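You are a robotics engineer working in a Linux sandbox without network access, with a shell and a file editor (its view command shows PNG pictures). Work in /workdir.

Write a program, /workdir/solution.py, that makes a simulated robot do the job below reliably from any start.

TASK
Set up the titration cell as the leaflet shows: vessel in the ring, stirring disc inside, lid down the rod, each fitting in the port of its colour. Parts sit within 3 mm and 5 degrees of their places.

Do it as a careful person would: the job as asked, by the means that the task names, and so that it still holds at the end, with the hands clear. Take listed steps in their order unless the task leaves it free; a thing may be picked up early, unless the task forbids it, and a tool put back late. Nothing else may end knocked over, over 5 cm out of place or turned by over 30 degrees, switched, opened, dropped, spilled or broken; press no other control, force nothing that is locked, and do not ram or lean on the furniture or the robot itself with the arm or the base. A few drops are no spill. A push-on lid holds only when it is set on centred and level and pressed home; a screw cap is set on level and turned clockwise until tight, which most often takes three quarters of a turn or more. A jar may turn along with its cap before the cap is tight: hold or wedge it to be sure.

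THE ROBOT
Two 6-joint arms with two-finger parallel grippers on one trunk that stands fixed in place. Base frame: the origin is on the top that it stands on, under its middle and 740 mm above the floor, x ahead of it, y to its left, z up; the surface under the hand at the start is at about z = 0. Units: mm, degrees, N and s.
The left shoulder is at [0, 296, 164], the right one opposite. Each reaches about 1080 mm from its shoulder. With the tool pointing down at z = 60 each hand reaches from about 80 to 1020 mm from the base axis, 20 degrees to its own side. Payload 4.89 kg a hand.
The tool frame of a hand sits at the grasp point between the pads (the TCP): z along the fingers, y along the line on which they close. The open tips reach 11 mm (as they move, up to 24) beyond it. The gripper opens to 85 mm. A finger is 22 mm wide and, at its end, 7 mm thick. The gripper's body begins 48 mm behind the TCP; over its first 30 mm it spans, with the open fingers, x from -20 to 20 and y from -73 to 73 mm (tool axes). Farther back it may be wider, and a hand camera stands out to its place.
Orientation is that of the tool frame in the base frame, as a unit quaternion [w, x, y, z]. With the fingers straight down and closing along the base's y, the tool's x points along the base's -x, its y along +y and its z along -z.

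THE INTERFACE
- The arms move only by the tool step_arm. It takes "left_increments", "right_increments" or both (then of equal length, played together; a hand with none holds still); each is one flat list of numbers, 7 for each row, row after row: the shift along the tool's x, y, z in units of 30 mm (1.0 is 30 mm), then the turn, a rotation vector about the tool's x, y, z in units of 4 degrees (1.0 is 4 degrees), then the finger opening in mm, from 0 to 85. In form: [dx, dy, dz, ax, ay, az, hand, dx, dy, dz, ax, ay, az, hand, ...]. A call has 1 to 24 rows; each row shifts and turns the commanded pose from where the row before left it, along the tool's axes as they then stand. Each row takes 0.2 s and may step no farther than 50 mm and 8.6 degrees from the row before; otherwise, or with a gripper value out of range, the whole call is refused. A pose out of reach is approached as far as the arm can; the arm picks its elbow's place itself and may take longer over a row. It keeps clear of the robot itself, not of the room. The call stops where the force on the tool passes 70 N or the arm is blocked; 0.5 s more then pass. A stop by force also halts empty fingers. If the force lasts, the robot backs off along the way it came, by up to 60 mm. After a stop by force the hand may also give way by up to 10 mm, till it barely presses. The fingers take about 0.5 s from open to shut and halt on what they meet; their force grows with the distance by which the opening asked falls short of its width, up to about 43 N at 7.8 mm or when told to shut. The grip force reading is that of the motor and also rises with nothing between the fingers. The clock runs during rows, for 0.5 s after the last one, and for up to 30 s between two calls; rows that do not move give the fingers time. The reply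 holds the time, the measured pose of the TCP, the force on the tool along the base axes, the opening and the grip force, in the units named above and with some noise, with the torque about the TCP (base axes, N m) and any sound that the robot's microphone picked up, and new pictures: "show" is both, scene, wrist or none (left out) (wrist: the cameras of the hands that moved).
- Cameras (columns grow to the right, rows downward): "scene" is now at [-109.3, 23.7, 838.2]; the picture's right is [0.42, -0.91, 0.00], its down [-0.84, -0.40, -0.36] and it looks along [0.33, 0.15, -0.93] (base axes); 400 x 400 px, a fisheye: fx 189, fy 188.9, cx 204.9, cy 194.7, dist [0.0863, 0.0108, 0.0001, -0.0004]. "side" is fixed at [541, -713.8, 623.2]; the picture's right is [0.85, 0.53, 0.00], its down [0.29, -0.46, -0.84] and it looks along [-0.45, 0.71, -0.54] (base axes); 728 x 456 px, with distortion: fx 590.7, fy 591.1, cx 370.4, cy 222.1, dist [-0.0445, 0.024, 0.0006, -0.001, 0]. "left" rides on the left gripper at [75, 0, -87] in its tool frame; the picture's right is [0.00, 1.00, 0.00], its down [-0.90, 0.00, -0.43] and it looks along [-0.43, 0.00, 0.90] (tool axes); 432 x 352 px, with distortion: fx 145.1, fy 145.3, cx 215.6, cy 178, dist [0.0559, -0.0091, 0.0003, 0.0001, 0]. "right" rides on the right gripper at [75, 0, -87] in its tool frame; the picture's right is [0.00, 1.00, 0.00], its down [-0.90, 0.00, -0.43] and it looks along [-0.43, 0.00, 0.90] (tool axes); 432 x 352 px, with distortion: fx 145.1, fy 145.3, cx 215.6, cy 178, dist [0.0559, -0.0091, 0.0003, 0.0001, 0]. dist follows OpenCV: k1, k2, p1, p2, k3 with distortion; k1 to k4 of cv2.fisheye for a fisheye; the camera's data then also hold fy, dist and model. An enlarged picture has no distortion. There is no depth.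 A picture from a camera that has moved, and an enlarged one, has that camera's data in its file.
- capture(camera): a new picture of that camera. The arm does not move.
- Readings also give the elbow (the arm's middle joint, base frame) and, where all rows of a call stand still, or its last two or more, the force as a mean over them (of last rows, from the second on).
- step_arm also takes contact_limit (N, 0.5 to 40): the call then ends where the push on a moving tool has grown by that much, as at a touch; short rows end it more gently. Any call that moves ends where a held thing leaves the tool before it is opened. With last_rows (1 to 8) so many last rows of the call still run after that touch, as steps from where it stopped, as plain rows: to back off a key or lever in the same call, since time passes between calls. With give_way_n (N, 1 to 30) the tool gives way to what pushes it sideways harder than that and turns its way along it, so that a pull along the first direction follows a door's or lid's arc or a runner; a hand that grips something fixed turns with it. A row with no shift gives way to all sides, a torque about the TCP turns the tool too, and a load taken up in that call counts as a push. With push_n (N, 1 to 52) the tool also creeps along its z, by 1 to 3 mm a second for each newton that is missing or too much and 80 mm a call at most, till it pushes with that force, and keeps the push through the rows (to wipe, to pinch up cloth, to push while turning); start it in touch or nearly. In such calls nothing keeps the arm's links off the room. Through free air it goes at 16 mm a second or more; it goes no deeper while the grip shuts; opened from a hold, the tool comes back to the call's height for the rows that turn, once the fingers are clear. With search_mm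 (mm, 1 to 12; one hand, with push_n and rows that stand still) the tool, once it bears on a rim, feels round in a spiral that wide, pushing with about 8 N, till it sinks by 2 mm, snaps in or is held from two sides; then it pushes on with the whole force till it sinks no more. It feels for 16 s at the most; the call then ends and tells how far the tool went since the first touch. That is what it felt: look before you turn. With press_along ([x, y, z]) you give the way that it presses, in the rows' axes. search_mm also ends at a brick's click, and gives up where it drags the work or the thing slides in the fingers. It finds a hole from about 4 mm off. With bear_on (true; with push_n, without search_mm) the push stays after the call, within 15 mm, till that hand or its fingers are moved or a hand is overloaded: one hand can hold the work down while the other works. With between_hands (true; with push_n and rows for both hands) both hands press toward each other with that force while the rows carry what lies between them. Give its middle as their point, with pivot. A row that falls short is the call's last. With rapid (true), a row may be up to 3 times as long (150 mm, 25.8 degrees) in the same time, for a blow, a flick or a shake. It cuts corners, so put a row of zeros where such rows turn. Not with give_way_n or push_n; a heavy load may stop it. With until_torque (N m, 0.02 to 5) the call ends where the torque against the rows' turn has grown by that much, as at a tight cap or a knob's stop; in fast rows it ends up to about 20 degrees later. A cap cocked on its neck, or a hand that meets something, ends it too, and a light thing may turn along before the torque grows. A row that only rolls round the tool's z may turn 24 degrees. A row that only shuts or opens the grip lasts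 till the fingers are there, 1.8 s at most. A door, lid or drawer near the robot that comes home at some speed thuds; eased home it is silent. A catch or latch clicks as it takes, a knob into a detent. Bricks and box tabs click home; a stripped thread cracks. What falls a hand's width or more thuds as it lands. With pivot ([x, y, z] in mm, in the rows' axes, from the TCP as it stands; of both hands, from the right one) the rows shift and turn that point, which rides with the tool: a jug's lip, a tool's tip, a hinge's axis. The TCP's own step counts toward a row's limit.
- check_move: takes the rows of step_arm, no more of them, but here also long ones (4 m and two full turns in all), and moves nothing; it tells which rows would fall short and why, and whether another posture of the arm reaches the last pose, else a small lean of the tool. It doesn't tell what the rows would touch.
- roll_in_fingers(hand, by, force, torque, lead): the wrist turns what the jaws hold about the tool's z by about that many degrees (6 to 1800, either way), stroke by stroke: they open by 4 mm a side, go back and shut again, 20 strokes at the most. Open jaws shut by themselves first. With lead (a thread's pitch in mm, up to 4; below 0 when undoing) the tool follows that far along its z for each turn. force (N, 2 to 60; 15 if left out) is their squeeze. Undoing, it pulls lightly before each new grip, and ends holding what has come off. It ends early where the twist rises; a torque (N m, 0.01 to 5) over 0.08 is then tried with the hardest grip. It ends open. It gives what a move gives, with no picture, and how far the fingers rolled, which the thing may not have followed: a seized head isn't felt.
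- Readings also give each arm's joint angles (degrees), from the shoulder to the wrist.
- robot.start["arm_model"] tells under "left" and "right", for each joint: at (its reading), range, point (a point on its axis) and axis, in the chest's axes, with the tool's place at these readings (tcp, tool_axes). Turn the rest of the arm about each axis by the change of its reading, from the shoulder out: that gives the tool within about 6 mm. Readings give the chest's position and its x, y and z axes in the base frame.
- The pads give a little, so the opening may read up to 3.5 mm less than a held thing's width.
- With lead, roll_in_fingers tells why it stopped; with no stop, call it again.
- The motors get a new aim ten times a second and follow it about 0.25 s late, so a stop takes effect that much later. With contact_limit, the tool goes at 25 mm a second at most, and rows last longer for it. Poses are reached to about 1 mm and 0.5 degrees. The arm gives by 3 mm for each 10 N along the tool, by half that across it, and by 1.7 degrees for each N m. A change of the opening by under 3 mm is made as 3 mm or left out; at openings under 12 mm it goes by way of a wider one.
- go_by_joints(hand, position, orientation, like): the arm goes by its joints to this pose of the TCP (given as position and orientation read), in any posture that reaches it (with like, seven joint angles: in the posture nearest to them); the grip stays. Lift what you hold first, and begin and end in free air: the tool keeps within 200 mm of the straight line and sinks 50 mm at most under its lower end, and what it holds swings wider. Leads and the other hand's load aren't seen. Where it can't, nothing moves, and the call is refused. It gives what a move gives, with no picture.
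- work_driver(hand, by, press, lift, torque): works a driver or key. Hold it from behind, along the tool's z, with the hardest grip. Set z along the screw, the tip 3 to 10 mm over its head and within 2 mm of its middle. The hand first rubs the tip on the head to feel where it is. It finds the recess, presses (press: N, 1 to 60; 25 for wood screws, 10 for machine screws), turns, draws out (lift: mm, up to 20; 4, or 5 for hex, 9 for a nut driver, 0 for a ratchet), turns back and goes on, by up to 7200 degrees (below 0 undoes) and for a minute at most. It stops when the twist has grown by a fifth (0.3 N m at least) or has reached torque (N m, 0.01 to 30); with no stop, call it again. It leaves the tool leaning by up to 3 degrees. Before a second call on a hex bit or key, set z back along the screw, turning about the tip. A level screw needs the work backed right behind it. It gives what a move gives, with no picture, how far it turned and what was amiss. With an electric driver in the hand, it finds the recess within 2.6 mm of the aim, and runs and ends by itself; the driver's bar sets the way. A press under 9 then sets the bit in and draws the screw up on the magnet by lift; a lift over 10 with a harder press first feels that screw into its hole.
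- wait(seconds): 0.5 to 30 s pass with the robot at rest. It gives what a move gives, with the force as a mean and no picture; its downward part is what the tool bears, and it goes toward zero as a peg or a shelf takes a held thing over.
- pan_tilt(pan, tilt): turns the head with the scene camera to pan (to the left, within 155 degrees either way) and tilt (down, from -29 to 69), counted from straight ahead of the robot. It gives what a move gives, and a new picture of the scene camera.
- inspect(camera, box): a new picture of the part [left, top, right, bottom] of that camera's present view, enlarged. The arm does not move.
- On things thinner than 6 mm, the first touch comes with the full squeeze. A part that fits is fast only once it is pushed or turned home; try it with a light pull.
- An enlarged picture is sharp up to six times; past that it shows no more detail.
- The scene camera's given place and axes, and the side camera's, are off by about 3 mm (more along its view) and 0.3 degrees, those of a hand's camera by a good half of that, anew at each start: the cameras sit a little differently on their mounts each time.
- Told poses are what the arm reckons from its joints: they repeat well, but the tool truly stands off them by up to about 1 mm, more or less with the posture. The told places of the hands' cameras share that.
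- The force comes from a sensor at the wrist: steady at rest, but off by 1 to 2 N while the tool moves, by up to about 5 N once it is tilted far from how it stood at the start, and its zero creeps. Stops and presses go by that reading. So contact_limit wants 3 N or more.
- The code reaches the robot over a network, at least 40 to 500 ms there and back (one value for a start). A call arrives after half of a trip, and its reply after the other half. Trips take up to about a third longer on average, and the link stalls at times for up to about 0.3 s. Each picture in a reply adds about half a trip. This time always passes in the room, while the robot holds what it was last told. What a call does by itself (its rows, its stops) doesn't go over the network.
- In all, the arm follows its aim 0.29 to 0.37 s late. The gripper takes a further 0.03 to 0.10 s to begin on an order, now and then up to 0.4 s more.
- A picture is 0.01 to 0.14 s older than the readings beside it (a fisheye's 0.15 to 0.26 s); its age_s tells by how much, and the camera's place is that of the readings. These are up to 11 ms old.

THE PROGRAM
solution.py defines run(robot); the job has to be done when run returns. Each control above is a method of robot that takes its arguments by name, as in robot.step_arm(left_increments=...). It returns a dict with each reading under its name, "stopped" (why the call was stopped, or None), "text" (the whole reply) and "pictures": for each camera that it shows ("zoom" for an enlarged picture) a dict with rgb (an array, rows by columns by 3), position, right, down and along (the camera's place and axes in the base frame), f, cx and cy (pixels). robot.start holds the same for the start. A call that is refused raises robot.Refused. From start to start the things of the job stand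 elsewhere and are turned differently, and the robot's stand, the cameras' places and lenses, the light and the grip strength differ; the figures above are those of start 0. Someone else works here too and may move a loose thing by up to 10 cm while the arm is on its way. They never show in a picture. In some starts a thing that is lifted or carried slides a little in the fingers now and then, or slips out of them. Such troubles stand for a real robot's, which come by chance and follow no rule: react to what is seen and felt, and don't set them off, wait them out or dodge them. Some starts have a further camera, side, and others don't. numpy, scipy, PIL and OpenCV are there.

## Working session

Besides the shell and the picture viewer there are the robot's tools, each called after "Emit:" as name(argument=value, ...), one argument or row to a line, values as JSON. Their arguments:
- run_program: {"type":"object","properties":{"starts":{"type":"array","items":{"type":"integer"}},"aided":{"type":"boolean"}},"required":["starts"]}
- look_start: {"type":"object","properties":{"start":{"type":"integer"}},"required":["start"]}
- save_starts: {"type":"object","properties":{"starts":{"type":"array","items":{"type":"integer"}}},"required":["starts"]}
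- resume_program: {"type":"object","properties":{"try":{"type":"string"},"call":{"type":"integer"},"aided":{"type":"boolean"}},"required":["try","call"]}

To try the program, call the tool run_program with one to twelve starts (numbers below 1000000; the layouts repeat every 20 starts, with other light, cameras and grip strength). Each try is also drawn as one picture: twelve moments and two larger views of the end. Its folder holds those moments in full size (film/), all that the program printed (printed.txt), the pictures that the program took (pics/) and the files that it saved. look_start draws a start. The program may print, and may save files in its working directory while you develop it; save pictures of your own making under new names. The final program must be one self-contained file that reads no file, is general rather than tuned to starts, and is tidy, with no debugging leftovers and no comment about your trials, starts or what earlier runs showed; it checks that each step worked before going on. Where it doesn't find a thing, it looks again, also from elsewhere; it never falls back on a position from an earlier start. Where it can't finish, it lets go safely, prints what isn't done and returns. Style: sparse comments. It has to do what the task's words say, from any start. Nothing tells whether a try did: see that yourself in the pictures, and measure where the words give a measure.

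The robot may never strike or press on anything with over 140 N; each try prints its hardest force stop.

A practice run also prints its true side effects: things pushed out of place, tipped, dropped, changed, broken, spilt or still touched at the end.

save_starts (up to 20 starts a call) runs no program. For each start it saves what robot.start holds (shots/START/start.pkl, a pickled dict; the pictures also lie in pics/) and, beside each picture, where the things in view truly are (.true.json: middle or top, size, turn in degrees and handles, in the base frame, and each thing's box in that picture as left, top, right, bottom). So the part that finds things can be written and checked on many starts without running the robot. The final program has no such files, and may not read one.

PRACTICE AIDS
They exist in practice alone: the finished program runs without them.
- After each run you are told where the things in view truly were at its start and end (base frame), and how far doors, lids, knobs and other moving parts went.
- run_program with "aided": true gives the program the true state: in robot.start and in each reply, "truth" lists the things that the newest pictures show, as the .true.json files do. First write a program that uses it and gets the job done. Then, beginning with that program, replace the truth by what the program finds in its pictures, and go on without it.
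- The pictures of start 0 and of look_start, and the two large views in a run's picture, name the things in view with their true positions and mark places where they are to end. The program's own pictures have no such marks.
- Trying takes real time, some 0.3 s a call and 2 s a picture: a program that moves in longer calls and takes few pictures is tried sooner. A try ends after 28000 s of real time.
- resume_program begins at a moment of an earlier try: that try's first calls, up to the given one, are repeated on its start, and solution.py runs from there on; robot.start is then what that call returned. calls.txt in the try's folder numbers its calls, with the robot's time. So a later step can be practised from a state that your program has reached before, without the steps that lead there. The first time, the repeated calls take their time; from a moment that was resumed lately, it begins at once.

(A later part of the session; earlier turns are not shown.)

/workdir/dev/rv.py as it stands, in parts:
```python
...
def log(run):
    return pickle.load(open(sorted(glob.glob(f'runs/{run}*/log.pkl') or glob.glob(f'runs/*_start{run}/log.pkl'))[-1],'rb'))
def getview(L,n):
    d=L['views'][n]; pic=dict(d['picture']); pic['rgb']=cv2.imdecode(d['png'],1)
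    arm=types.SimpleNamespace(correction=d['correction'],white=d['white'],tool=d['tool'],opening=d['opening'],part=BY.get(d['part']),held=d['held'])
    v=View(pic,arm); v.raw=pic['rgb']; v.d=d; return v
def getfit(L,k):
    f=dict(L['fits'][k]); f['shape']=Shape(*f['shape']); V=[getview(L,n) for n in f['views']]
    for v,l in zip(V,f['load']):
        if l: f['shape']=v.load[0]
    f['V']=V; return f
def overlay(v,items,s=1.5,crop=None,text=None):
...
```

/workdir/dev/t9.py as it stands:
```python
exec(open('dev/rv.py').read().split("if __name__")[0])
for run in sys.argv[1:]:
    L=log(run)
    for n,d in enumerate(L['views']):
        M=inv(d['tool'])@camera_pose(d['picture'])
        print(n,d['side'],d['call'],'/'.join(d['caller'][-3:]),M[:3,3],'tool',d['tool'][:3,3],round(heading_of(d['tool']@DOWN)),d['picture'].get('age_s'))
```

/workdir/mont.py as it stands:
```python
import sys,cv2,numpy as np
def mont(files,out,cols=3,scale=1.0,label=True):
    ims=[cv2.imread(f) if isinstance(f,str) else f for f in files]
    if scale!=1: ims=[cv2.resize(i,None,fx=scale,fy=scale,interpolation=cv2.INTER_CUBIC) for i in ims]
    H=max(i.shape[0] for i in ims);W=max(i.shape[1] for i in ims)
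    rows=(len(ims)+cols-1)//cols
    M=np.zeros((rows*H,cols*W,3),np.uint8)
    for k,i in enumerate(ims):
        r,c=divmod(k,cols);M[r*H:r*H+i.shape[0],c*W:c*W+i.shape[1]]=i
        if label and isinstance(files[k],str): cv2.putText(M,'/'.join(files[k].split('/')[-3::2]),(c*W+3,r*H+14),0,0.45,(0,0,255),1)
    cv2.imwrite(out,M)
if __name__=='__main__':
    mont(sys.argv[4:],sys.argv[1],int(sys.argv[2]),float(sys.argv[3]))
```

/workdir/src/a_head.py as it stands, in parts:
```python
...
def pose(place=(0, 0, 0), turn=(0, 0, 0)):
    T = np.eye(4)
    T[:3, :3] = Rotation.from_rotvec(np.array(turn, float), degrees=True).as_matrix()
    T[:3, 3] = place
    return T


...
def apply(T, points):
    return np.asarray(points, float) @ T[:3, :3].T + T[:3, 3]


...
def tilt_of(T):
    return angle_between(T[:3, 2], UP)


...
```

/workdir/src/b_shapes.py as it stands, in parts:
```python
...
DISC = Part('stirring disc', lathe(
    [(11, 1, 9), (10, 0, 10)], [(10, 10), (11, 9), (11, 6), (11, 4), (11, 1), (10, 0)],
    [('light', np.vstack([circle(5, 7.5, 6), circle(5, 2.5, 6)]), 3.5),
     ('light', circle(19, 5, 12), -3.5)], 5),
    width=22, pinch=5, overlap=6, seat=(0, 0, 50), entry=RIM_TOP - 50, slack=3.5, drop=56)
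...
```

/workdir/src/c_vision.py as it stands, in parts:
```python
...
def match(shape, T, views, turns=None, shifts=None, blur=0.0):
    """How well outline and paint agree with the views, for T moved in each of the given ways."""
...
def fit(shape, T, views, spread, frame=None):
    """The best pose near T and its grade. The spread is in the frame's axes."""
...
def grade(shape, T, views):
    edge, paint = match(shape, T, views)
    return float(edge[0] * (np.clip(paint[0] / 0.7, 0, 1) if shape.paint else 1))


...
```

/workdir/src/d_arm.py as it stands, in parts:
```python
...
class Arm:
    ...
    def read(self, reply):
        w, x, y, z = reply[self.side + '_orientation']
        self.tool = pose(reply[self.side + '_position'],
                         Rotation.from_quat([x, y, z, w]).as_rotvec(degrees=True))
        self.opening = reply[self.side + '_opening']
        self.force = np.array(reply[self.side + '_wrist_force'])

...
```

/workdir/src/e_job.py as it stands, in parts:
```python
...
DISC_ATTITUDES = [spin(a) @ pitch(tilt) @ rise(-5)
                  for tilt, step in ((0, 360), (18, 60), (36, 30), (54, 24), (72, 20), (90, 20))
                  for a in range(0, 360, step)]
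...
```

```bash
cd /workdir && cut -c1-190 runs/027_start11/printed.txt | sed -n 18,75p
```

```text
[ 50    82]   fit#32 sight_load v[17] g0.77 at [231.1  -6.5  68.7] tilt 0.7 hd -78.7 moved [ 0.1 -0.   0.3 -0.  -0.5 -0. ]
[ 50    82]   fit#33 sight_load v[17] g0.80 at [231.1  -6.7  69. ] tilt 1.8 hd -78.7 moved [-0.8 -0.   0.6 -0.  -1.5  0. ]
[ 51    82]   fit#34 insert v[18] g0.88 at [232.3  -5.7   0. ] tilt 0.0 hd 146.4 moved [ 0.1 -0.1  0. ]
[ 51    82]   fit#35 insert v[18] g0.88 at [232.3  -5.7   0. ] tilt 0.0 hd 146.4 moved [ 0.1 -0.1  0. ]
[ 54    88] play stopped in row 6 (left hand): TOUCH {'contact_limit': 4} at [232.5  -6.8 111.3] F [-0.1, 0.0, 0.6] (0.0s)
[ 54    88] lower vessel left -0.5 xy [-0.1 -0.1] F [-0.1, 0.0, 0.6] (0.0s)
[ 55    90]       truth titration vessel base [232.  -5.  86.] -1.0 0
[ 61    97]   fit#36 find_cell v[19, 20] g0.87 at [232.3  -5.5   0. ] tilt 0.0 hd 146.4 moved [ 0.   0.2 -0. ]
[ 61    97] offset_from_seat vessel [ 0.   1.5 -0.6  0.8  0.  -0. ] g0.73 #38 (0.2s)
[ 65   102] locate stirring disc [188.8 323.9   4.6 -36.1  -0.    0. ] g0.88 #108 (3.8s)
[ 66   102] plan_grasp stirring disc tray 684 bite 7.5 tool [188.7 319.6  30.4] tilt 39 lean 75 roll -48 swing -35/88 (0.7s)
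[ 70   118]   fit#109 pick v[23] g0.92 at [188.6 323.6   5.9] tilt 36.2 hd 0.2 moved [-0.  -0.3  1.3]
[ 70   118]   fit#110 pick v[21, 22, 23] g0.88 at [188.8 323.8   4.8] tilt 36.1 hd -0.0 moved [ 0.  -0.1  0.2]
[ 73   125] take stirring disc opening 22.1 held [-14.5   0.   22.1  80.2  80.2  61.5] (0.0s)
[ 74   126]       truth stirring disc HAND [-8.7  0.2 20.4] 23.0 37
[ 76   131]       truth stirring disc HAND [-8.3 -0.4 20. ] 48.0 75
[ 77   131]   fit#111 sight_load v[24] g0.67 at [244.2 274.8 184.8] tilt 74.8 hd 41.3 moved [-0.1  0.   0.3 -0.   0.1 -0. ]
[ 77   131]   fit#112 sight_load v[24] g0.67 at [244.1 274.9 185. ] tilt 74.8 hd 41.3 moved [ 0.   0.   0.4 -0.   0.   0. ]
[ 77   131]   fit#113 sight_load v[24] g0.67 at [244.1 275.  185.1] tilt 74.8 hd 41.3 moved [ 0.1  0.   0.5 -0.   0.   0. ]
[ 79   134]       truth stirring disc HAND [-8.4  0.5 19.8] 114.0 33
[ 82   145] play stopped in row 8 (left hand): TOUCH {'contact_limit': 5} at [272.9 278.5  38.5] F [-1.0, -0.4, 1.6] (0.0s)
[ 84   147]       truth stirring disc base [262. 280.  13.] 117.0 0
[ 90   156]   fit#114 find_cell v[25, 26] g0.76 at [232.1  -5.6   0. ] tilt 0.0 hd 146.5 moved [-0.2 -0.1 -0. ]
[ 90   156] offset_from_seat stirring disc None g0.14 #121 (0.5s)
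[ 94   162] locate stirring disc [263.3 279.8   9.1   0.    0.    0. ] g0.95 #191 (3.8s)
[ 95   162] plan_grasp stirring disc tray 854 bite 6.5 tool [268.3 279.8  34.9] tilt 0 lean 0 roll 2 swing -2/88 (1.3s)
[ 99   176]   fit#192 pick v[29] g0.90 at [262.6 279.7   8.8] tilt 0.2 hd -0.0 moved [-0.7 -0.1 -0.4]
[ 99   176]   fit#193 pick v[27, 28, 29] g0.91 at [262.9 279.7   8.1] tilt 0.0 hd -0.0 moved [-0.4 -0.1 -1.1]
[102   182] take stirring disc opening 22.1 held [  5.2   0.   26.1  -0.5 179.9  -0.2] (0.0s)
[103   184]       truth stirring disc HAND [ 6.   0.1 21. ] 117.0 0
[106   187]   fit#194 sight_load v[30] g0.76 at [263.  279.7 175.1] tilt 0.1 hd -0.6 moved [-0.4  0.   0.  -0.  -0.1 -0. ]
[106   187]   fit#195 sight_load v[30] g0.75 at [263.1 279.7 174.9] tilt 0.0 hd -0.6 moved [-0.3  0.  -0.2 -0.  -0.  -0. ]
[106   187]   fit#196 sight_load v[30] g0.77 at [262.6 279.7 175.8] tilt 0.0 hd -0.6 moved [-0.9  0.   0.7 -0.  -0.  -0. ]
[110   192]   fit#197 find_cell v[31, 32] g0.85 at [232.2  -5.4  -0. ] tilt 0.0 hd 146.3 moved [ 0.1  0.2 -0. ]
[114   197]   fit#198 sight_load v[33] g0.69 at [232.2  -4.8 132.8] tilt 0.1 hd -78.7 moved [-0.5 -0.   0.   0.  -0.   0. ]
[114   197]   fit#199 sight_load v[33] g0.69 at [232.2  -4.9 132.5] tilt 0.0 hd -78.7 moved [-0.3 -0.  -0.3  0.  -0.   0. ]
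[114   197]   fit#200 sight_load v[33] g0.68 at [232.1  -4.3 133.5] tilt 0.0 hd -78.7 moved [-0.9 -0.   0.8  0.   0.   0. ]
[115   197]   fit#201 insert v[34] g0.85 at [232.1  -5.6  -0. ] tilt 0.0 hd 146.5 moved [-0.1 -0.1 -0. ]
[115   197]   fit#202 insert v[34] g0.85 at [232.1  -5.5  -0. ] tilt 0.0 hd 146.5 moved [-0.1 -0.1 -0. ]
[117   202] lower stirring disc left -0.2 xy [0.2 0.3] F [-0.6, 0.1, -0.4] (0.0s)
[118   204]       truth stirring disc base [232.  -4. 110.] 37.0 0
[120   207]       truth stirring disc base [232.  -4. 145.] 37.0 0
[121   208]       truth stirring disc base [232.  -4. 177.] 37.0 0
[122   210]       truth stirring disc base [268. -69. 176.] 38.0 0
[124   211]       truth stirring disc base [225. -78. 176.] 38.0 0
[125   211]   fit#203 find_cell v[35, 36] g0.82 at [232.1  -5.5  -0. ] tilt 0.0 hd 146.4 moved [ 0.   0.1 -0. ]
[125   211] offset_from_seat stirring disc None g0.14 #210 (0.5s)
[126   216]       truth stirring disc base [265. 358. 307.] 114.0 0
[128   218]       truth stirring disc base [259. 198. 307.] 114.0 0
[130   224]       truth stirring disc base [324. -10. 307.] 115.0 0
[132   226]       truth stirring disc base [324. 111. 307.] 116.0 0
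[134   228]       truth stirring disc base [324. 230. 308.] 116.0 0
[136   229]       truth stirring disc base [325. 342. 308.] 116.0 0
[137   229] scan stirring disc False  (0.1s)
[137   229] scan lid False [228.6 167.4  26.8] g0.88 [131.7 224.5  25.2] g0.13 (4.1s)
[137   229] scan stirring disc True [150. 255.   6.] g0.00 [145. 190.   6.] g0.00 [197.5  15.    6. ] g0.00 [ 220.  -277.5    6. ] g0.00 (0.1s)
[138   236]       truth stirring disc base [240. 305. 307.] 100.0 0
[140   238]       truth stirring disc base [198. 150. 308.] 100.0 0
```

```bash
cd /workdir && grep -n "truth \(septum\|dosing\|platinum\|drying\|fitting\)\|calibrate\|scan" runs/027_start11/printed.txt | cut -c1-150 | head -40; python dev/t9.py 027_start11 | grep right | cut -c1-140 | head -30
```

```text
1:[ 19    32] calibrate left [0.85, -0.22, -0.4, -0.04, 0.0, -0.01] cell [232.6  -5.5   0.   -0.   -0.  146.4] (3.8s)
2:[ 27    41] scan vessel False [262.9 277.5   7.7] g0.72 [526.1 481.1  26.7] g0.32 (0.9s)
3:[ 27    41] scan stirring disc False [187.5 327.5   6. ] g0.00 (0.2s)
4:[ 27    41] scan lid False [228.7 167.3  26.5] g0.89 [134.  224.5  15. ] g0.14 (4.0s)
71:[137   229] scan stirring disc False  (0.1s)
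72:[137   229] scan lid False [228.6 167.4  26.8] g0.88 [131.7 224.5  25.2] g0.13 (4.1s)
73:[137   229] scan stirring disc True [150. 255.   6.] g0.00 [145. 190.   6.] g0.00 [197.5  15.    6. ] g0.00 [ 220.  -277.5    6. ] g0.00 (0.1s)
81:[160   280] calibrate right [-1.63, -0.41, 0.71, 0.14, 0.0, -0.03] cell [232.6  -4.6   0.   -0.   -0.  146.3] (0.4s)
88:[177   304] scan stirring disc False  (0.2s)
89:[177   304] scan stirring disc True [150. 255.   6.] g0.00 [  60. -335.    6.] g0.00 [145. 190.   6.] g0.00 [ 190. -405.    6.] g0.00 (0.1s)
96:[195   345]       truth septum plug base [ 231. -330.   76.] -82.0 0
97:[195   345]       truth dosing tip base [ 226. -247.   61.] -90.0 2
98:[195   345]       truth platinum electrode base [ 234. -373.   69.] -86.0 4
99:[195   345]       truth drying tube base [ 233. -288.  103.] -72.0 7
100:[195   345]       truth fitting holder base [ 226. -310.   37.] -87.0 0
101:[197   352]       truth platinum electrode base [ 235. -372.   69.] -87.0 0
102:[197   352]       truth drying tube base [ 230. -288.  102.] -82.0 0
109:[209   363] scan stirring disc False  (0.2s)
110:[209   363] scan stirring disc True [525.  477.5   6. ] g0.00 [ 222.5 -427.5    6. ] g0.00 [507.5 637.5   6. ] g0.00 [485.  637.5   6. ] g0.00 (0.
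115:[217   381]       truth septum plug base [ 242. -343.   76.] -80.0 0
116:[217   381]       truth dosing tip base [ 232. -261.   61.] -87.0 2
117:[217   381]       truth platinum electrode base [ 248. -386.   69.] -83.0 4
118:[217   381]       truth drying tube base [ 241. -301.  103.] -70.0 6
119:[217   381]       truth fitting holder base [ 236. -323.   37.] -83.0 0
120:[219   388]       truth dosing tip base [ 234. -260.   61.] -87.0 2
121:[219   388]       truth platinum electrode base [ 249. -385.   69.] -84.0 0
122:[219   388]       truth drying tube base [ 239. -301.  102.] -79.0 0
128:[236   416] scan stirring disc False  (0.1s)
129:[236   416] scan stirring disc True [ 262.5 -417.5    6. ] g0.00 [ 217.5 -357.5    6. ] g0.00 [ 252.5 -350.     6. ] g0.00 [ 227.5 -440.     6. ] 
130:[239   421]       truth septum plug base [ 244. -342.   76.] -80.0 0
131:[239   421]       truth drying tube base [ 243. -300.  103.] -74.0 5
132:[239   421]       truth fitting holder base [ 238. -322.   37.] -84.0 0
133:[241   427]       truth drying tube base [ 240. -300.  102.] -78.0 0
134:[251   446]       truth septum plug base [ 248. -347.   76.] -78.0 0
135:[251   446]       truth dosing tip base [ 237. -265.   61.] -86.0 2
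136:[251   446]       truth platinum electrode base [ 254. -390.   69.] -82.0 4
137:[251   446]       truth drying tube base [ 244. -304.  102.] -80.0 4
138:[251   446]       truth fitting holder base [ 241. -328.   37.] -82.0 0
140:[253   451]       truth platinum electrode base [ 255. -390.   69.] -83.0 0
141:[253   451]       truth drying tube base [ 243. -305.  102.] -83.0 1
49 right 154 new/calibrate/view [ 74.81   0.12 -86.93] tool [232.6  -5.8 200.9] -175 0.029
50 right 156 new/calibrate/view [ 74.84  -0.12 -87.14] tool [232.5  -6.1 250.4] 95 0.018
51 right 158 new/calibrate/view [ 75.13  -0.08 -87.05] tool [232.8  -5.8 199.7] 5 0.04
52 right 160 new/calibrate/view [ 75.28   0.02 -87.05] tool [232.7  -6.2 250.2] -85 0.046
53 right 162 locate/look/view [ 74.91   0.15 -86.95] tool [ 252.5 -180.6  330.3] 4 0.029
54 right 164 locate/look/view [ 75.29   0.02 -87.11] tool [ 264.7 -339.7  330.3] 4 0.035
63 right 184 locate/look/view [ 74.89   0.03 -87.19] tool [ 280.7 -206.2  329.7] -3 0.039
64 right 186 locate/look/view [ 75.     0.07 -87.06] tool [ 273.  -365.6  329.5] -3 0.025
67 right 194 locate/look/view [ 74.96   0.3  -86.98] tool [ 355.  -335.5  329.5] -31 0.034
68 right 196 locate/look/view [ 75.15  -0.12 -87.  ] tool [ 273.5 -472.4  329.9] -31 0.05
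77 right 216 locate/look/view [ 74.86   0.06 -86.9 ] tool [ 365.2 -383.2  329.3] -40 0.046
78 right 218 locate/look/view [ 75.07  -0.04 -87.25] tool [ 262.3 -505.4  329.4] -40 0.036
83 right 230 locate/part_guesses/survey [ 75.12  -0.35 -87.23] tool [330.2   9.6 329.5] 0 0.038
84 right 232 locate/part_guesses/survey [ 75.19  -0.2  -86.86] tool [ 330.7 -110.2  329.6] 0 0.045
85 right 234 locate/part_guesses/survey [ 75.08  -0.05 -87.03] tool [ 329.9 -230.7  329.8] 0 0.028
86 right 236 locate/part_guesses/survey [ 74.89  -0.04 -87.01] tool [ 331.5 -341.5  330. ] 0 0.024
87 right 238 locate/look/view [ 75.2   -0.07 -87.  ] tool [ 363.2 -365.4  330. ] -36 0.034
88 right 240 locate/look/view [ 75.04  -0.   -86.76] tool [ 267.6 -493.3  329.6] -36 0.041
89 right 242 locate/look/view [ 75.27  -0.09 -86.69] tool [ 323.  -260.9  330. ] -16 0.045
90 right 244 locate/look/view [ 75.1   -0.32 -87.18] tool [ 280.3 -415.1  330.1] -15 0.039
91 right 246 locate/look/view [ 75.01  -0.04 -86.78] tool [ 327.3 -268.5  330.4] -17 0.045
92 right 248 locate/look/view [ 75.36   0.23 -87.14] tool [ 279.9 -422.1  329.5] -17 0.019
93 right 250 locate/look/view [ 75.09  -0.21 -87.03] tool [ 367.6 -405.3  329.7] -44 0.042
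94 right 252 locate/look/view [ 74.95   0.02 -86.78] tool [ 256. -520.  330.] -44 0.045
95 right 255 find_cell/look/view [ 75.15  -0.26 -87.01] tool [236.9  74.  201. ] 71 0.047
96 right 257 find_cell/look/view [ 74.89   0.07 -86.84] tool [279.6  58.9 200.3] 71 0.043
115 right 297 locate/look/view [ 74.69  -0.01 -87.15] tool [ 278.2 -203.2  330.1] -2 0.038
116 right 299 locate/look/view [ 74.78   0.27 -87.  ] tool [ 272.2 -362.8  329.5] -2 0.022
119 right 307 locate/look/view [ 75.23   0.2  -87.38] tool [ 367.2 -420.1  329.5] -47 0.033
120 right 309 locate/look/view [ 75.1    0.32 -86.98] tool [ 250.8 -530.3  330.1] -47 0.02
```

```bash
cd /workdir && cut -c1-190 runs/027_start0/printed.txt | sed -n 18,45p
```

```text
[ 50    76]   fit#33 sight_load v[17] g0.80 at [273.3 -49.2  67.1] tilt 0.1 hd -50.8 moved [ 1.5  0.  -1.3  0.  -0.3  0. ]
[ 51    76]   fit#34 insert v[18] g0.92 at [272.5 -48.3   0. ] tilt 0.0 hd -95.7 moved [ 0.2 -0.6  0. ]
[ 51    76]   fit#35 insert v[18] g0.92 at [272.4 -48.2   0. ] tilt 0.0 hd -95.7 moved [ 0.1 -0.6  0. ]
[ 54    82] play stopped in row 5 (left hand): TOUCH {'contact_limit': 4} at [272.1 -47.4 111.8] F [1.3, 1.0, 0.5] (0.0s)
[ 54    82] lower vessel left 0.5 xy [-0.1  0.4] F [1.3, 1.0, 0.5] (0.0s)
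[ 55    83]       truth titration vessel base [273. -48.  86.] -125.0 0
[ 61    90]   fit#36 find_cell v[19, 20] g0.85 at [272.5 -47.8   0. ] tilt 0.0 hd -95.7 moved [0.  0.4 0. ]
[ 61    90] offset_from_seat vessel [-0.2  0.1 -0.4 -0.1  0.5 -0. ] g0.75 #38 (0.3s)
[ 73   107] scan stirring disc False [235. 330.   6.] g0.00 (0.1s)
[ 73   107] scan lid False [249.6  99.8  26.9] g0.89 [348.9 201.8  11.2] g0.13 (3.2s)
[ 77   113] scan stirring disc True [180. 190.   6.] g0.00 [187.5 252.5   6. ] g0.00 [235. 330.   6.] g0.00 [ 285. -295.    6.] g0.00 (0.1s)
[100   161] calibrate right [1.46, 1.16, -1.49, -0.02, 0.11, 0.06] cell [272.2 -48.    0.   -0.    0.  -95.4] (0.4s)
[117   183] scan stirring disc False  (0.2s)
[117   183] scan stirring disc True [180. 190.   6.] g0.00 [187.5 250.    6. ] g0.00 [  60.  -322.5    6. ] g0.00 [235. 330.   6.] g0.00 (0.1s)
[135   220] locate stirring disc [233.8 332.5  11.5  83.4 -18.1   0. ] g0.61 #748 (42.7s)
[136   220] plan_grasp stirring disc tray 539 bite 10.0 tool [231.5 318.6  28.1] tilt 45 lean 40 roll -58 swing -37/88 (0.7s)
[140   235]   fit#749 pick v[55] g0.01 at [234.2 332.   11.8] tilt 88.3 hd -0.4 moved [ 0.4 -0.5  0. ]
stirring disc: it has been moved
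[145   244] locate stirring disc [233.7 332.7  11.5  84.1 -18.7   0. ] g0.64 #819 (3.9s)
[146   244] plan_grasp stirring disc tray 537 bite 10.0 tool [231.2 318.6  27.8] tilt 46 lean 40 roll -57 swing -37/88 (0.6s)
[150   260]   fit#820 pick v[58] g0.25 at [234.8 334.   11. ] tilt 80.4 hd -0.1 moved [1.1 1.3 0. ]
stirring disc: it has been moved
[163   279] scan stirring disc False [235. 330.   6.] g0.00 (0.1s)
[163   279] scan lid False [249.5  99.7  27. ] g0.89 [347.5 204.8  10.5] g0.13 (3.1s)
[167   286] scan stirring disc True [180. 190.   6.] g0.00 [187.5 252.5   6. ] g0.00 [235. 330.   6.] g0.00 [ 285. -295.    6.] g0.00 (0.1s)
[197   338] scan stirring disc False  (0.2s)
[197   338] scan stirring disc True [180. 190.   6.] g0.00 [187.5 250.    6. ] g0.00 [  60.  -322.5    6. ] g0.00 [425.  637.5   6. ] g0.00 (0.1s)
[227   388] scan stirring disc False [232.5 327.5   6. ] g0.00 (0.2s)
```

```bash
cd /workdir && cat > dev/t17.py <<'E'
exec(open('dev/rv.py').read().split("if __name__")[0])
from collections import defaultdict
ims=[]
for run in ('027_start0','027_start11'):
    L=log(run); G=defaultdict(list)
    for k,f in enumerate(L['fits']):
        if f['who']=='locate' and len(f['shape'][1])==6 and f['shape'][0][0][2]==11: G[tuple(f['views'])].append(k)
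    for vs,ks in list(G.items())[:26]:
        V=[getview(L,n) for n in vs]
        R=[(match(DISC.shape,L['fits'][k]['T'],V),k) for k in ks]
        (e,p),k=max(R,key=lambda r:r[0][0]); T=L['fits'][k]['T']
        print(run,vs,apply(T,(0,0,5)),round(tilt_of(T)),'edge',e,'paint',p,'each',[round(grade(DISC.shaded,T,[v]),2) for v in V],'best g',round(max(L['fits'][k]['g'] for k in ks),2))
        if run=='027_start0' and len(ims)<4 and norm(T[:2,3]-(234,330))<12: ims+=[overlay(v,[(DISC.shape,T)],4,crop=400,text=str(vs)) for v in V]
L=log('027_start0')
for k in (749,820):
    f=getfit(L,k); print(k,match(DISC.shape,f['T'],f['V']),fit(DISC.shaded,f['T0'],f['V'],f['spread'])[1]); ims.append(overlay(f['V'][0],[(DISC.shape,f['T'])],3,crop=400,text=str(k)))
mont(ims,'v/a.png',3)
E
python dev/t17.py
```

```text
027_start0 (21, 22) [234.21 328.7   22.49] 95 edge [0.53] paint [1.5] each [0.57, 0.48] best g 0.53
027_start0 (27, 28) [234.   328.53  22.82] 95 edge [0.51] paint [1.52] each [0.55, 0.46] best g 0.51
027_start0 (29, 30) [177.76 191.54   9.62] 85 edge [0.34] paint [0.94] each [0.26, 0.41] best g 0.34
027_start0 (31, 32) [186.34 253.75  12.26] 87 edge [0.33] paint [1.08] each [0.34, 0.32] best g 0.33
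027_start0 (33, 34) [232.65 327.62  13.45] 59 edge [0.48] paint [0.54] each [0.47, 0.49] best g 0.48
027_start0 (39, 40) [ 276.79 -297.95    6.59] 20 edge [0.14] paint [0.88] each [0.08, 0.2] best g 0.14
027_start0 (47, 48) [178.41 192.43   5.47] 60 edge [0.37] paint [1.2] each [0.33, 0.41] best g 0.37
027_start0 (49, 50) [185.65 250.1    8.19] 81 edge [0.32] paint [0.93] each [0.33, 0.31] best g 0.32
027_start0 (51, 52) [  61.44 -332.69   18.28] 69 edge [0.15] paint [0.19] each [0.23, 0.05] best g 0.04
027_start0 (53, 54) [232.74 327.63  11.95] 85 edge [0.61] paint [1.09] each [0.6, 0.62] best g 0.61
027_start0 (56, 57) [232.59 327.87  11.82] 86 edge [0.64] paint [0.93] each [0.63, 0.65] best g 0.64
027_start0 (59, 60) [232.87 329.27   9.36] 66 edge [0.49] paint [0.62] each [0.55, 0.43] best g 0.48
027_start0 (65, 66) [233.65 328.53  23.32] 96 edge [0.53] paint [1.54] each [0.54, 0.53] best g 0.53
027_start0 (67, 68) [177.24 191.62   9.64] 93 edge [0.35] paint [1.05] each [0.36, 0.33] best g 0.35
027_start0 (69, 70) [186.33 253.19  12.08] 92 edge [0.34] paint [1.07] each [0.35, 0.34] best g 0.34
027_start0 (71, 72) [233.44 328.49  19.86] 94 edge [0.45] paint [1.53] each [0.55, 0.34] best g 0.45
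027_start0 (73, 74) [ 277.09 -298.33    6.48] 20 edge [0.16] paint [0.86] each [0.11, 0.21] best g 0.16
027_start0 (81, 82) [178.41 192.13   5.59] 59 edge [0.34] paint [1.42] each [0.3, 0.38] best g 0.34
027_start0 (83, 84) [187.5  250.05   8.71] 85 edge [0.4] paint [0.25] each [0.41, 0.39] best g 0.31
027_start0 (85, 86) [  62.1  -332.58   17.88] 72 edge [0.14] paint [0.19] each [0.23, 0.04] best g 0.04
027_start0 (87, 88) [425.41 637.35  11.23] 91 edge [0.17] paint [0.06] each [-0.02, 0.36] best g 0.02
027_start0 (95, 96) [232.7  327.81  12.15] 86 edge [0.63] paint [1.04] each [0.61, 0.66] best g 0.63
027_start0 (98, 99) [233.68 328.52  23.11] 85 edge [0.53] paint [1.52] each [0.56, 0.5] best g 0.53
027_start0 (104, 105) [232.82 327.62  12.26] 86 edge [0.58] paint [0.96] each [0.54, 0.62] best g 0.58
027_start0 (106, 107) [186.38 253.34  11.49] 93 edge [0.34] paint [1.05] each [0.35, 0.34] best g 0.34
027_start0 (108, 109) [178.28 192.51   6.3 ] 60 edge [0.35] paint [1.15] each [0.31, 0.39] best g 0.35
027_start11 (21, 22) [188.75 326.8    8.6 ] 36 edge [0.88] paint [1.67] each [0.88, 0.89] best g 0.88
027_start11 (27, 28) [263.3  279.82  14.15] 7 edge [0.95] paint [1.75] each [0.93, 0.97] best g 0.95
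027_start11 (37, 38) [269.95 278.33  16.3 ] 17 edge [0.2] paint [-0.16] each [0.2, 0.2] best g 0.0
027_start11 (43, 44) [147.51 256.69   2.47] 90 edge [0.29] paint [1.31] each [0.26, 0.31] best g 0.29
027_start11 (45, 46) [144.07 193.76   6.26] 76 edge [0.32] paint [0.68] each [0.29, 0.34] best g 0.31
027_start11 (47, 48) [193.03  17.62   3.43] 111 edge [0.25] paint [0.35] each [0.22, 0.28] best g 0.15
027_start11 (53, 54) [ 222.38 -285.75   16.82] 57 edge [0.14] paint [0.57] each [0.24, 0.04] best g 0.11
027_start11 (61, 62) [147.57 255.66   6.66] 90 edge [0.28] paint [1.2] each [0.24, 0.33] best g 0.28
027_start11 (63, 64) [  62.37 -331.61    3.83] 30 edge [0.11] paint [0.33] each [0.15, 0.06] best g 0.05
027_start11 (65, 66) [143.93 193.73   7.19] 76 edge [0.3] paint [0.7] each [0.26, 0.33] best g 0.3
027_start11 (67, 68) [ 189.81 -404.15    9.55] 92 edge [0.19] paint [-0.04] each [0.07, 0.31] best g 0.05
027_start11 (75, 76) [517.76 481.62   3.59] 61 edge [0.28] paint [1.08] each [0.29, 0.27] best g 0.28
027_start11 (77, 78) [ 219.89 -419.36    3.03] 84 edge [0.32] paint [0.09] each [0.17, 0.46] best g 0.04
027_start11 (79, 80) [508.6  643.94  11.91] 89 edge [0.13] paint [0.02] each [0.27, -0.02] best g 0.0
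027_start11 (81, 82) [485.12 641.78  11.56] 91 edge [0.13] paint [-0.03] each [0.24, 0.02] best g 0.0
027_start11 (87, 88) [ 250.14 -415.57   23.71] 97 edge [0.37] paint [0.3] each [0.23, 0.51] best g 0.16
027_start11 (89, 90) [ 219.08 -355.23    8.64] 92 edge [0.4] paint [0.03] each [0.16, 0.64] best g 0.28
027_start11 (91, 92) [ 248.67 -342.77    7.87] 62 edge [0.15] paint [0.41] each [0.19, 0.1] best g 0.09
027_start11 (93, 94) [ 229.3  -433.3    10.36] 101 edge [0.16] paint [0.03] each [0.15, 0.18] best g 0.04
027_start11 (101, 102) [147.46 255.84   6.74] 89 edge [0.29] paint [1.24] each [0.25, 0.33] best g 0.29
027_start11 (103, 104) [144.75 193.12   3.7 ] 65 edge [0.32] paint [1.46] each [0.29, 0.34] best g 0.32
027_start11 (105, 106) [198.43  16.52  12.49] 77 edge [0.19] paint [0.85] each [0.31, 0.07] best g 0.19
027_start11 (113, 114) [147.56 256.44   4.35] 91 edge [0.28] paint [1.31] each [0.26, 0.31] best g 0.28
027_start11 (115, 116) [  62.3  -331.45    5.15] 31 edge [0.12] paint [0.33] each [0.17, 0.07] best g 0.05
027_start11 (117, 118) [144.03 193.74   6.82] 75 edge [0.3] paint [0.7] each [0.23, 0.36] best g 0.3
027_start11 (119, 120) [ 252.96 -443.47   12.55] 15 edge [0.08] paint [0.25] each [0.07, 0.08] best g 0.03
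749 (array([0.73]), array([0.01])) 0.7744058417790531
820 (array([0.25]), array([0.82])) 0.7728880893525487
```

View /workdir/v/a.png

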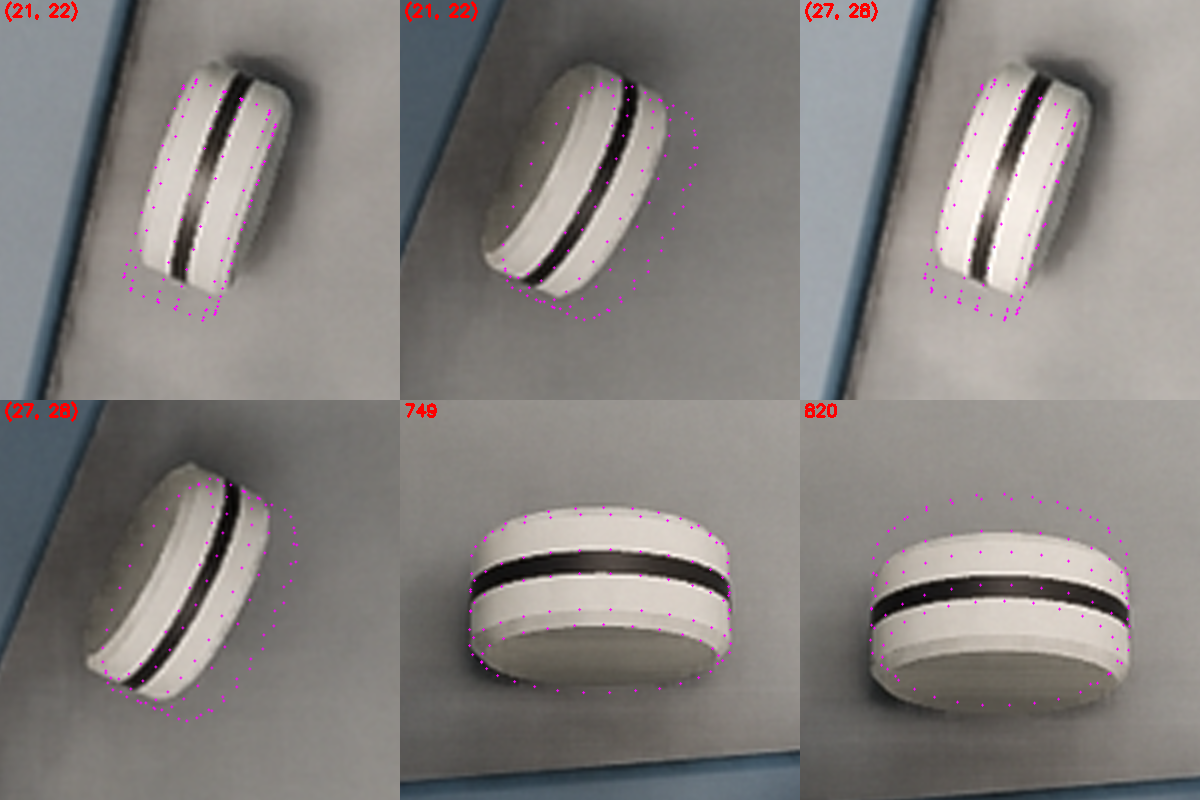

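```bash
cd /workdir && cat > dev/t18.py <<'E'
exec(open('dev/rv.py').read().split("if __name__")[0])
from collections import defaultdict
for run,n in (('027_start0',14),('027_start11',8),('027_start14',3)):
    L=log(run); G=defaultdict(list)
    for k,f in enumerate(L['fits']):
        if f['who']=='locate' and len(f['shape'][1])==6 and f['shape'][0][0][2]==11: G[tuple(f['views'])].append(k)
    for vs,ks in list(G.items())[:n]:
        V=[getview(L,n) for n in vs]; c=apply(L['fits'][ks[0]]['T0'],(0,0,5))
        R=sorted((fit(DISC.shaded,pose(c)@A,V,(2,2,3,5,5,5)) for A in DISC_ATTITUDES),key=lambda r:-r[1])
        T,g=R[0]
        print(run,vs,c,apply(T,(0,0,5)),round(tilt_of(T)),[round(r[1],2) for r in R[:6]],flush=True)
E
python dev/t18.py
```

```text
027_start0 (21, 22) [235. 330.  11.] [232.79 328.57  10.79] 90 [0.68, 0.68, 0.68, 0.68, 0.56, 0.5]
027_start0 (27, 28) [235. 330.  11.] [232.76 328.41  12.05] 90 [0.69, 0.69, 0.69, 0.69, 0.68, 0.68]
027_start0 (29, 30) [180. 190.  11.] [179.24 196.53   8.2 ] 89 [0.44, 0.44, 0.43, 0.4, 0.4, 0.39]
027_start0 (31, 32) [187.5 252.5  11. ] [179.33 253.95   9.66] 94 [0.43, 0.43, 0.34, 0.32, 0.31, 0.3]
027_start0 (33, 34) [235. 330.  11.] [232.83 328.18  11.99] 90 [0.69, 0.69, 0.69, 0.69, 0.57, 0.53]
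027_start0 (39, 40) [ 285. -295.   11.] [ 297.37 -297.97   14.31] 12 [0.36, 0.31, 0.3, 0.3, 0.29, 0.29]
027_start0 (47, 48) [180. 190.  11.] [179.76 196.49   9.38] 93 [0.44, 0.44, 0.44, 0.44, 0.41, 0.38]
027_start0 (49, 50) [187.5 250.   11. ] [187.66 249.71   8.16] 84 [0.39, 0.39, 0.37, 0.37, 0.32, 0.32]
027_start0 (51, 52) [  60.  -322.5   11. ] [  61.28 -332.49   17.47] 65 [0.15, 0.09, 0.09, 0.08, 0.08, 0.08]
027_start0 (53, 54) [235. 330.  11.] [232.78 328.31  11.46] 90 [0.67, 0.67, 0.67, 0.67, 0.67, 0.67]
027_start0 (56, 57) [232.74 327.63  11.95] [232.64 328.48  11.75] 90 [0.68, 0.68, 0.68, 0.68, 0.68, 0.55]
027_start0 (59, 60) [232.59 327.87  11.82] [232.62 328.37  11.72] 90 [0.67, 0.67, 0.67, 0.67, 0.62, 0.51]
027_start0 (65, 66) [235. 330.  11.] [232.83 328.32  12.17] 90 [0.65, 0.65, 0.65, 0.65, 0.53, 0.49]
027_start0 (67, 68) [180. 190.  11.] [179.75 196.47   6.36] 91 [0.47, 0.47, 0.42, 0.42, 0.4, 0.39]
027_start11 (21, 22) [187.5 327.5  11. ] [188.75 326.83   8.64] 36 [0.88, 0.88, 0.87, 0.87, 0.87, 0.86]
027_start11 (27, 28) [266.03 278.55  16.54] [263.24 279.82  13.84] 4 [0.94, 0.94, 0.94, 0.93, 0.93, 0.93]
027_start11 (37, 38) [262.94 279.68  13.06] [270.06 278.62  15.97] 17 [0.2, 0.19, 0.19, 0.19, 0.18, 0.18]
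027_start11 (43, 44) [150. 255.  11.] [147.69 251.6    8.41] 87 [0.36, 0.34, 0.34, 0.29, 0.29, 0.28]
027_start11 (45, 46) [145. 190.  11.] [145.48 192.98   2.74] 85 [0.38, 0.37, 0.36, 0.36, 0.36, 0.35]
027_start11 (47, 48) [197.5  15.   11. ] [191.05  19.06   0.71] 97 [0.49, 0.49, 0.41, 0.41, 0.38, 0.32]
027_start11 (53, 54) [ 220.  -277.5   11. ] [ 211.75 -281.51   16.13] 20 [0.28, 0.26, 0.26, 0.25, 0.25, 0.24]
027_start11 (61, 62) [150. 255.  11.] [147.74 251.75   7.68] 87 [0.37, 0.31, 0.31, 0.29, 0.26, 0.26]
027_start14 (21, 22) [192.5 287.5  11. ] [194.71 288.1   13.93] 0 [0.93, 0.93, 0.92, 0.92, 0.92, 0.92]
027_start14 (27, 28) [194.84 287.63  14.71] [209.19 291.98  14.29] 1 [0.94, 0.94, 0.94, 0.93, 0.92, 0.91]
027_start14 (33, 34) [268.59 329.97  14.13] [268.22 329.79  14.35] 4 [0.91, 0.91, 0.91, 0.91, 0.91, 0.91]
```

```bash
cd /workdir && cut -c1-170 runs/027_start14/printed.txt | sed -n 22,48p; sed -n 114,122p runs/027_start11/calls.txt; cat > solution.py <<'E'
def run(robot):
    def show(tag, r):
        t = r.get('truth') or []
        t = t['things'] if isinstance(t, dict) else t
        print(tag, r['time'], 'open', r['left_opening'], 'grip', r['left_gripper_force'], 'pos', r['left_position'], 'F', r['left_wrist_force'], r['left_ft_torque'], [(x['centre'], x['tilt']) for x in t if 'disc' in x['name']], r['stopped'] if 'stopped' in r else '')
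    show('start', robot.start)
    show('release', robot.step_arm(left_increments=[0, 0, 0, 0, 0, 0, 25.5] * 2, show='wrist'))
    for k in range(2):
        show('wait', robot.wait(seconds=1))
    r = robot.inspect(camera='left', box=[160, 200, 272, 300])
    for o in (25.5, 27, 28.5, 30, 32):
        show(f'open {o}', robot.step_arm(left_increments=[0, 0, 0, 0, 0, 0, o] * 3))
    robot.inspect(camera='left', box=[160, 200, 272, 300])
E
```

```text
[ 52    78]   fit#35 insert v[18] g0.78 at [182.7  -5.2   0. ] tilt 0.0 hd -172.2 moved [-0.1 -0.3  0. ]
[ 55    84] play stopped in row 4 (left hand): TOUCH {'contact_limit': 4} at [182.5  -4.5 112. ] F [0.5, -0.5, 1.0] (0.0s)
[ 55    84] lower vessel left 0.8 xy [-0.1  0.7] F [0.5, -0.5, 1.0] (0.0s)
[ 56    85]       truth titration vessel base [182.  -4.  86.] 50.0 0
[ 62    92]   fit#36 find_cell v[19, 20] g0.86 at [182.9  -5.    0. ] tilt 0.0 hd -172.2 moved [0.3 0.2 0. ]
[ 62    92] offset_from_seat vessel [ 1.6 -0.1 -0.5  0.4 -0.8  0. ] g0.85 #38 (0.2s)
[ 66    98] locate stirring disc [194.7 288.1   8.9   0.    0.    0. ] g0.93 #108 (3.8s)
[ 67    98] plan_grasp stirring disc tray 1467 bite 5.0 tool [196.  287.7  37. ] tilt 20 lean 20 roll -9 swing -5/88 (1.0s)
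[ 71   111]   fit#109 pick v[23] g0.92 at [195.3 287.5   8.6] tilt 1.7 hd -0.0 moved [ 0.5 -0.6 -0.3]
[ 71   111]   fit#110 pick v[21, 22, 23] g0.88 at [194.8 287.6   9.7] tilt 0.0 hd -0.0 moved [ 0.1 -0.5  0.8]
[ 74   117] take stirring disc opening 22.0 held [ -8.1   0.   25.8  20.8 158.7   3.7] (0.0s)
[ 75   119]       truth stirring disc HAND [-6.9 -0.2 22.6] 50.0 0
[ 77   122]       truth stirring disc HAND [-7.1  0.3 22.4] 50.0 20
[ 78   122]   fit#111 sight_load v[24] g0.68 at [225.7 264.5 177.9] tilt 20.3 hd -1.1 moved [-0.5  0.  -0.6  0.  -0.  -0. ]
[ 78   122]   fit#112 sight_load v[24] g0.74 at [226.7 264.2 176.4] tilt 20.3 hd -1.1 moved [-0.   0.  -2.4  0.  -0.  -0. ]
[ 78   122]   fit#113 sight_load v[24] g0.74 at [226.7 264.2 176.4] tilt 20.3 hd -1.1 moved [-0.   0.  -2.4  0.  -0.  -0. ]
[ 80   124] SOUND heard: thud
[ 80   124]       truth stirring disc HAND [  0.   -7.1 195.6] 77.0 0
[ 80   124] play stopped in row 4 (left hand): the held thing left the tool; the comman {} at [253.7 311.2 202.6] F [-0.9, 0.5, -0.3] (0.0s)
[ 81   125]       truth stirring disc base [209. 292.  13.] 77.0 0
stirring disc: it slipped out of the fingers
[ 85   130]   fit#114 find_cell v[25, 26] g0.75 at [182.5  -4.5   0. ] tilt 0.0 hd -171.8 moved [-0.5  0.5  0. ]
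[ 85   130] offset_from_seat stirring disc None g0.11 #121 (0.5s)
[ 89   135] locate stirring disc [209.4 292.2   9.9   0.    0.    0. ] g0.92 #191 (3.8s)
[ 90   135] plan_grasp stirring disc tray 1523 bite 5.0 tool [210.7 292.2  38. ] tilt 20 lean 20 roll -1 swing 1/88 (1.1s)
[ 94   149]   fit#192 pick v[29] g0.93 at [209.7 291.8   8.8] tilt 2.1 hd -0.0 moved [ 0.2 -0.5 -1.1]
[ 94   149]   fit#193 pick v[27, 28, 29] g0.91 at [209.3 291.7   9.5] tilt 0.0 hd 0.0 moved [-0.1 -0.5 -0.4]
114 197.0 s inspect
115 197.3 s inspect
116 198.6 s step_arm
117 202.4 s step_arm
118 203.8 s step_arm
119 205.2 s step_arm
120 207.1 s step_arm
121 208.5 s step_arm
122 209.8 s step_arm
```

Emit:
resume_program(
  try="027_start11",
  call=117,
  aided=true,
)

```text
start 11: the program ran to its end; ended at 229 s after 10 calls; force stops 0; side effects: tc disc is still touched; tc vessel is still touched; picture: runs/028_start11/film.png
truly, at the start (base frame, mm): titration stand middle [225.0, -16.0, 80.0], turned 146.0 degrees; titration vessel middle [264.0, 278.0, 48.0], turned 78.0 degrees; stirring disc middle [188.0, 327.0, 10.0], turned 23.0 degrees; cell lid middle [188.0, 151.0, 22.0], turned -66.0 degrees; septum plug middle [207.0, -311.0, 76.0], turned -93.0 degrees; dosing tip middle [212.0, -227.0, 61.0], turned -93.0 degrees; platinum electrode middle [205.0, -353.0, 69.0], turned -93.0 degrees; drying tube middle [210.0, -269.0, 102.0], turned -93.0 degrees; lens wipe box middle [540.0, -510.0, 35.0], turned -97.0 degrees; titration cell leaflet middle [455.0, 0.0, 133.0], turned -98.0 degrees
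truly, at the end (base frame, mm): titration stand middle [225.0, -16.0, 80.0], turned 146.0 degrees; titration vessel middle [232.0, -5.0, 86.0], turned -1.0 degrees; stirring disc middle [232.0, -4.0, 110.0], turned 37.0 degrees; cell lid middle [188.0, 151.0, 22.0], turned -66.0 degrees; septum plug middle [207.0, -311.0, 76.0], turned -93.0 degrees; dosing tip middle [212.0, -227.0, 61.0], turned -93.0 degrees; platinum electrode middle [205.0, -353.0, 69.0], turned -93.0 degrees; drying tube middle [210.0, -269.0, 102.0], turned -93.0 degrees; titration cell leaflet middle [455.0, 0.0, 133.0], turned -98.0 degrees; cell parts holder middle [209.0, 220.0, 4.0], turned -93.0 degrees; fitting holder middle [205.0, -290.0, 37.0], turned -93.0 degrees; lens wipe box middle [540.0, -510.0, 35.0], turned -97.0 degrees
start 202.4 open 22.1 grip 42.7 pos [233.2, -10.5, 131.5] F [-0.6, 0.1, -0.4] [-0.03, -0.12, 0.05] [([232.0, -4.0, 111.0], 0)] None
release 203.8 open 23.6 grip 0.0 pos [233.1, -10.1, 131.7] F [0.2, -0.2, 0.1] [0.01, -0.02, 0.02] [([232.0, -4.0, 110.0], 0)] None
wait 205.5 open 23.6 grip 0.1 pos [233.1, -10.1, 131.7] F [0.1, -0.3, 0.4] [0.02, -0.03, 0.01] [([232.0, -4.0, 110.0], 0)] None
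wait 207.2 open 23.6 grip 0.1 pos [233.1, -10.1, 131.7] F [0.0, -0.4, 0.1] [0.04, -0.02, 0.01] [([232.0, -4.0, 110.0], 0)] None
open 25.5 208.8 open 23.6 grip 0.0 pos [233.1, -10.1, 131.7] F [0.0, -0.4, -0.1] [0.05, -0.03, 0.02] [([232.0, -4.0, 110.0], 0)] None
open 27 210.3 open 24.4 grip 0.1 pos [233.1, -10.0, 131.7] F [0.0, 0.0, 1.2] [0.07, 0.0, 0.02] [([232.0, -4.0, 110.0], 0)] None
open 28.5 216.5 open 24.8 grip 0.1 pos [233.1, -10.0, 131.8] F [-0.2, -0.2, 0.6] [0.06, -0.05, 0.02] [([232.0, -4.0, 110.0], 0)] None
open 30 222.8 open 25.2 grip 0.0 pos [233.0, -10.0, 131.8] F [0.1, -0.2, 1.0] [0.05, 0.02, 0.01] [([232.0, -4.0, 110.0], 1)] None
open 32 229.0 open 25.9 grip 0.0 pos [233.0, -10.0, 131.8] F [-0.2, -0.2, 0.8] [0.08, -0.01, 0.03] [([232.0, -4.0, 110.0], 1)] None
```

```bash
cd /workdir && grep -v "truth" runs/027_start11/printed.txt | cut -c1-200 | tail -22; python dev/t9.py 027_start11 | tail -8 | cut -c1-140; tail -26 runs/027_start11/calls.txt | paste - - - -
```

```text
[266   470] scan stirring disc False  (0.1s)
[266   470] scan lid False [228.6 167.5  26.5] g0.89 [132.7 224.7  19.4] g0.13 (4.2s)
[266   470] scan stirring disc True [150. 255.   6.] g0.00 [145. 190.   6.] g0.00 [197.5  15.    6. ] g0.00 (0.1s)
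[290   510] scan stirring disc False  (0.2s)
[290   510] scan stirring disc True [150. 255.   6.] g0.00 [  60.  -332.5    6. ] g0.00 [145. 190.   6.] g0.00 [ 252.5 -452.5    6. ] g0.00 (0.1s)
[322   570] scan stirring disc False  (0.2s)
[322   570] scan stirring disc True [525.  477.5   6. ] g0.00 [ 255. -445.    6.] g0.00 [510.  637.5   6. ] g0.00 [ 217.5 -432.5    6. ] g0.00 (0.1s)
[349   624] scan stirring disc False  (0.2s)
[349   624] scan stirring disc True [ 272.5 -425.     6. ] g0.00 [ 225. -365.    6.] g0.00 [ 260. -355.    6.] g0.00 [ 237.5 -447.5    6. ] g0.00 (0.1s)
stirring disc: it is not to be found
stirring disc: the right arm did not get where it was going
stirring disc: the right arm did not get where it was going
stirring disc: the right arm did not get where it was going
stirring disc: the right arm did not get where it was going
stirring disc: the right arm did not get where it was going
stirring disc: the right arm did not get where it was going
stirring disc: the right arm did not get where it was going
stirring disc: the right arm did not get where it was going
stirring disc: the right arm did not get where it was going
stirring disc: the right arm did not get where it was going
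Not done: stirring disc, lid, septum plug, dosing tip, platinum electrode, drying tube
views 147 cpu 161
139 right 351 locate/look/view [ 75.31   0.07 -87.06] tool [ 364.5 -376.9  329.8] -39 0.045
140 right 353 locate/look/view [ 75.3    0.21 -86.86] tool [ 264.5 -501.2  329.6] -38 0.019
141 right 355 locate/look/view [ 74.79   0.09 -87.  ] tool [ 330.3 -275.4  329. ] -19 0.049
142 right 357 locate/look/view [ 75.07  -0.1  -86.88] tool [ 279.7 -427.6  329.7] -19 0.033
143 right 359 locate/look/view [ 74.8    0.05 -87.28] tool [ 332.4 -277.8  329.6] -19 0.045
144 right 361 locate/look/view [ 75.15   0.34 -86.7 ] tool [ 279.8 -429.3  329.9] -19 0.032
145 right 363 locate/look/view [ 74.9   -0.44 -86.61] tool [ 367.5 -415.4  330.1] -46 0.045
146 right 365 locate/look/view [ 74.95   0.26 -86.79] tool [ 252.  -527.5  329.6] -46 0.042
362 650.5 s step_arm	363 650.6 s inspect	364 652.7 s step_arm	365 652.8 s inspect
366 658.2 s step_arm	367 659.2 s step_arm	368 660.3 s step_arm	369 661.3 s step_arm
370 662.2 s step_arm	371 663.2 s step_arm	372 664.2 s step_arm	373 665.2 s step_arm
374 666.1 s step_arm	375 667.1 s step_arm	376 668.1 s step_arm	377 669.0 s step_arm
378 670.0 s step_arm	379 671.0 s step_arm	380 672.0 s step_arm	381 673.0 s step_arm
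382 673.9 s step_arm	383 674.9 s step_arm	384 675.8 s step_arm	385 676.8 s step_arm
386 678.0 s step_arm	387 680.9 s step_arm		
```

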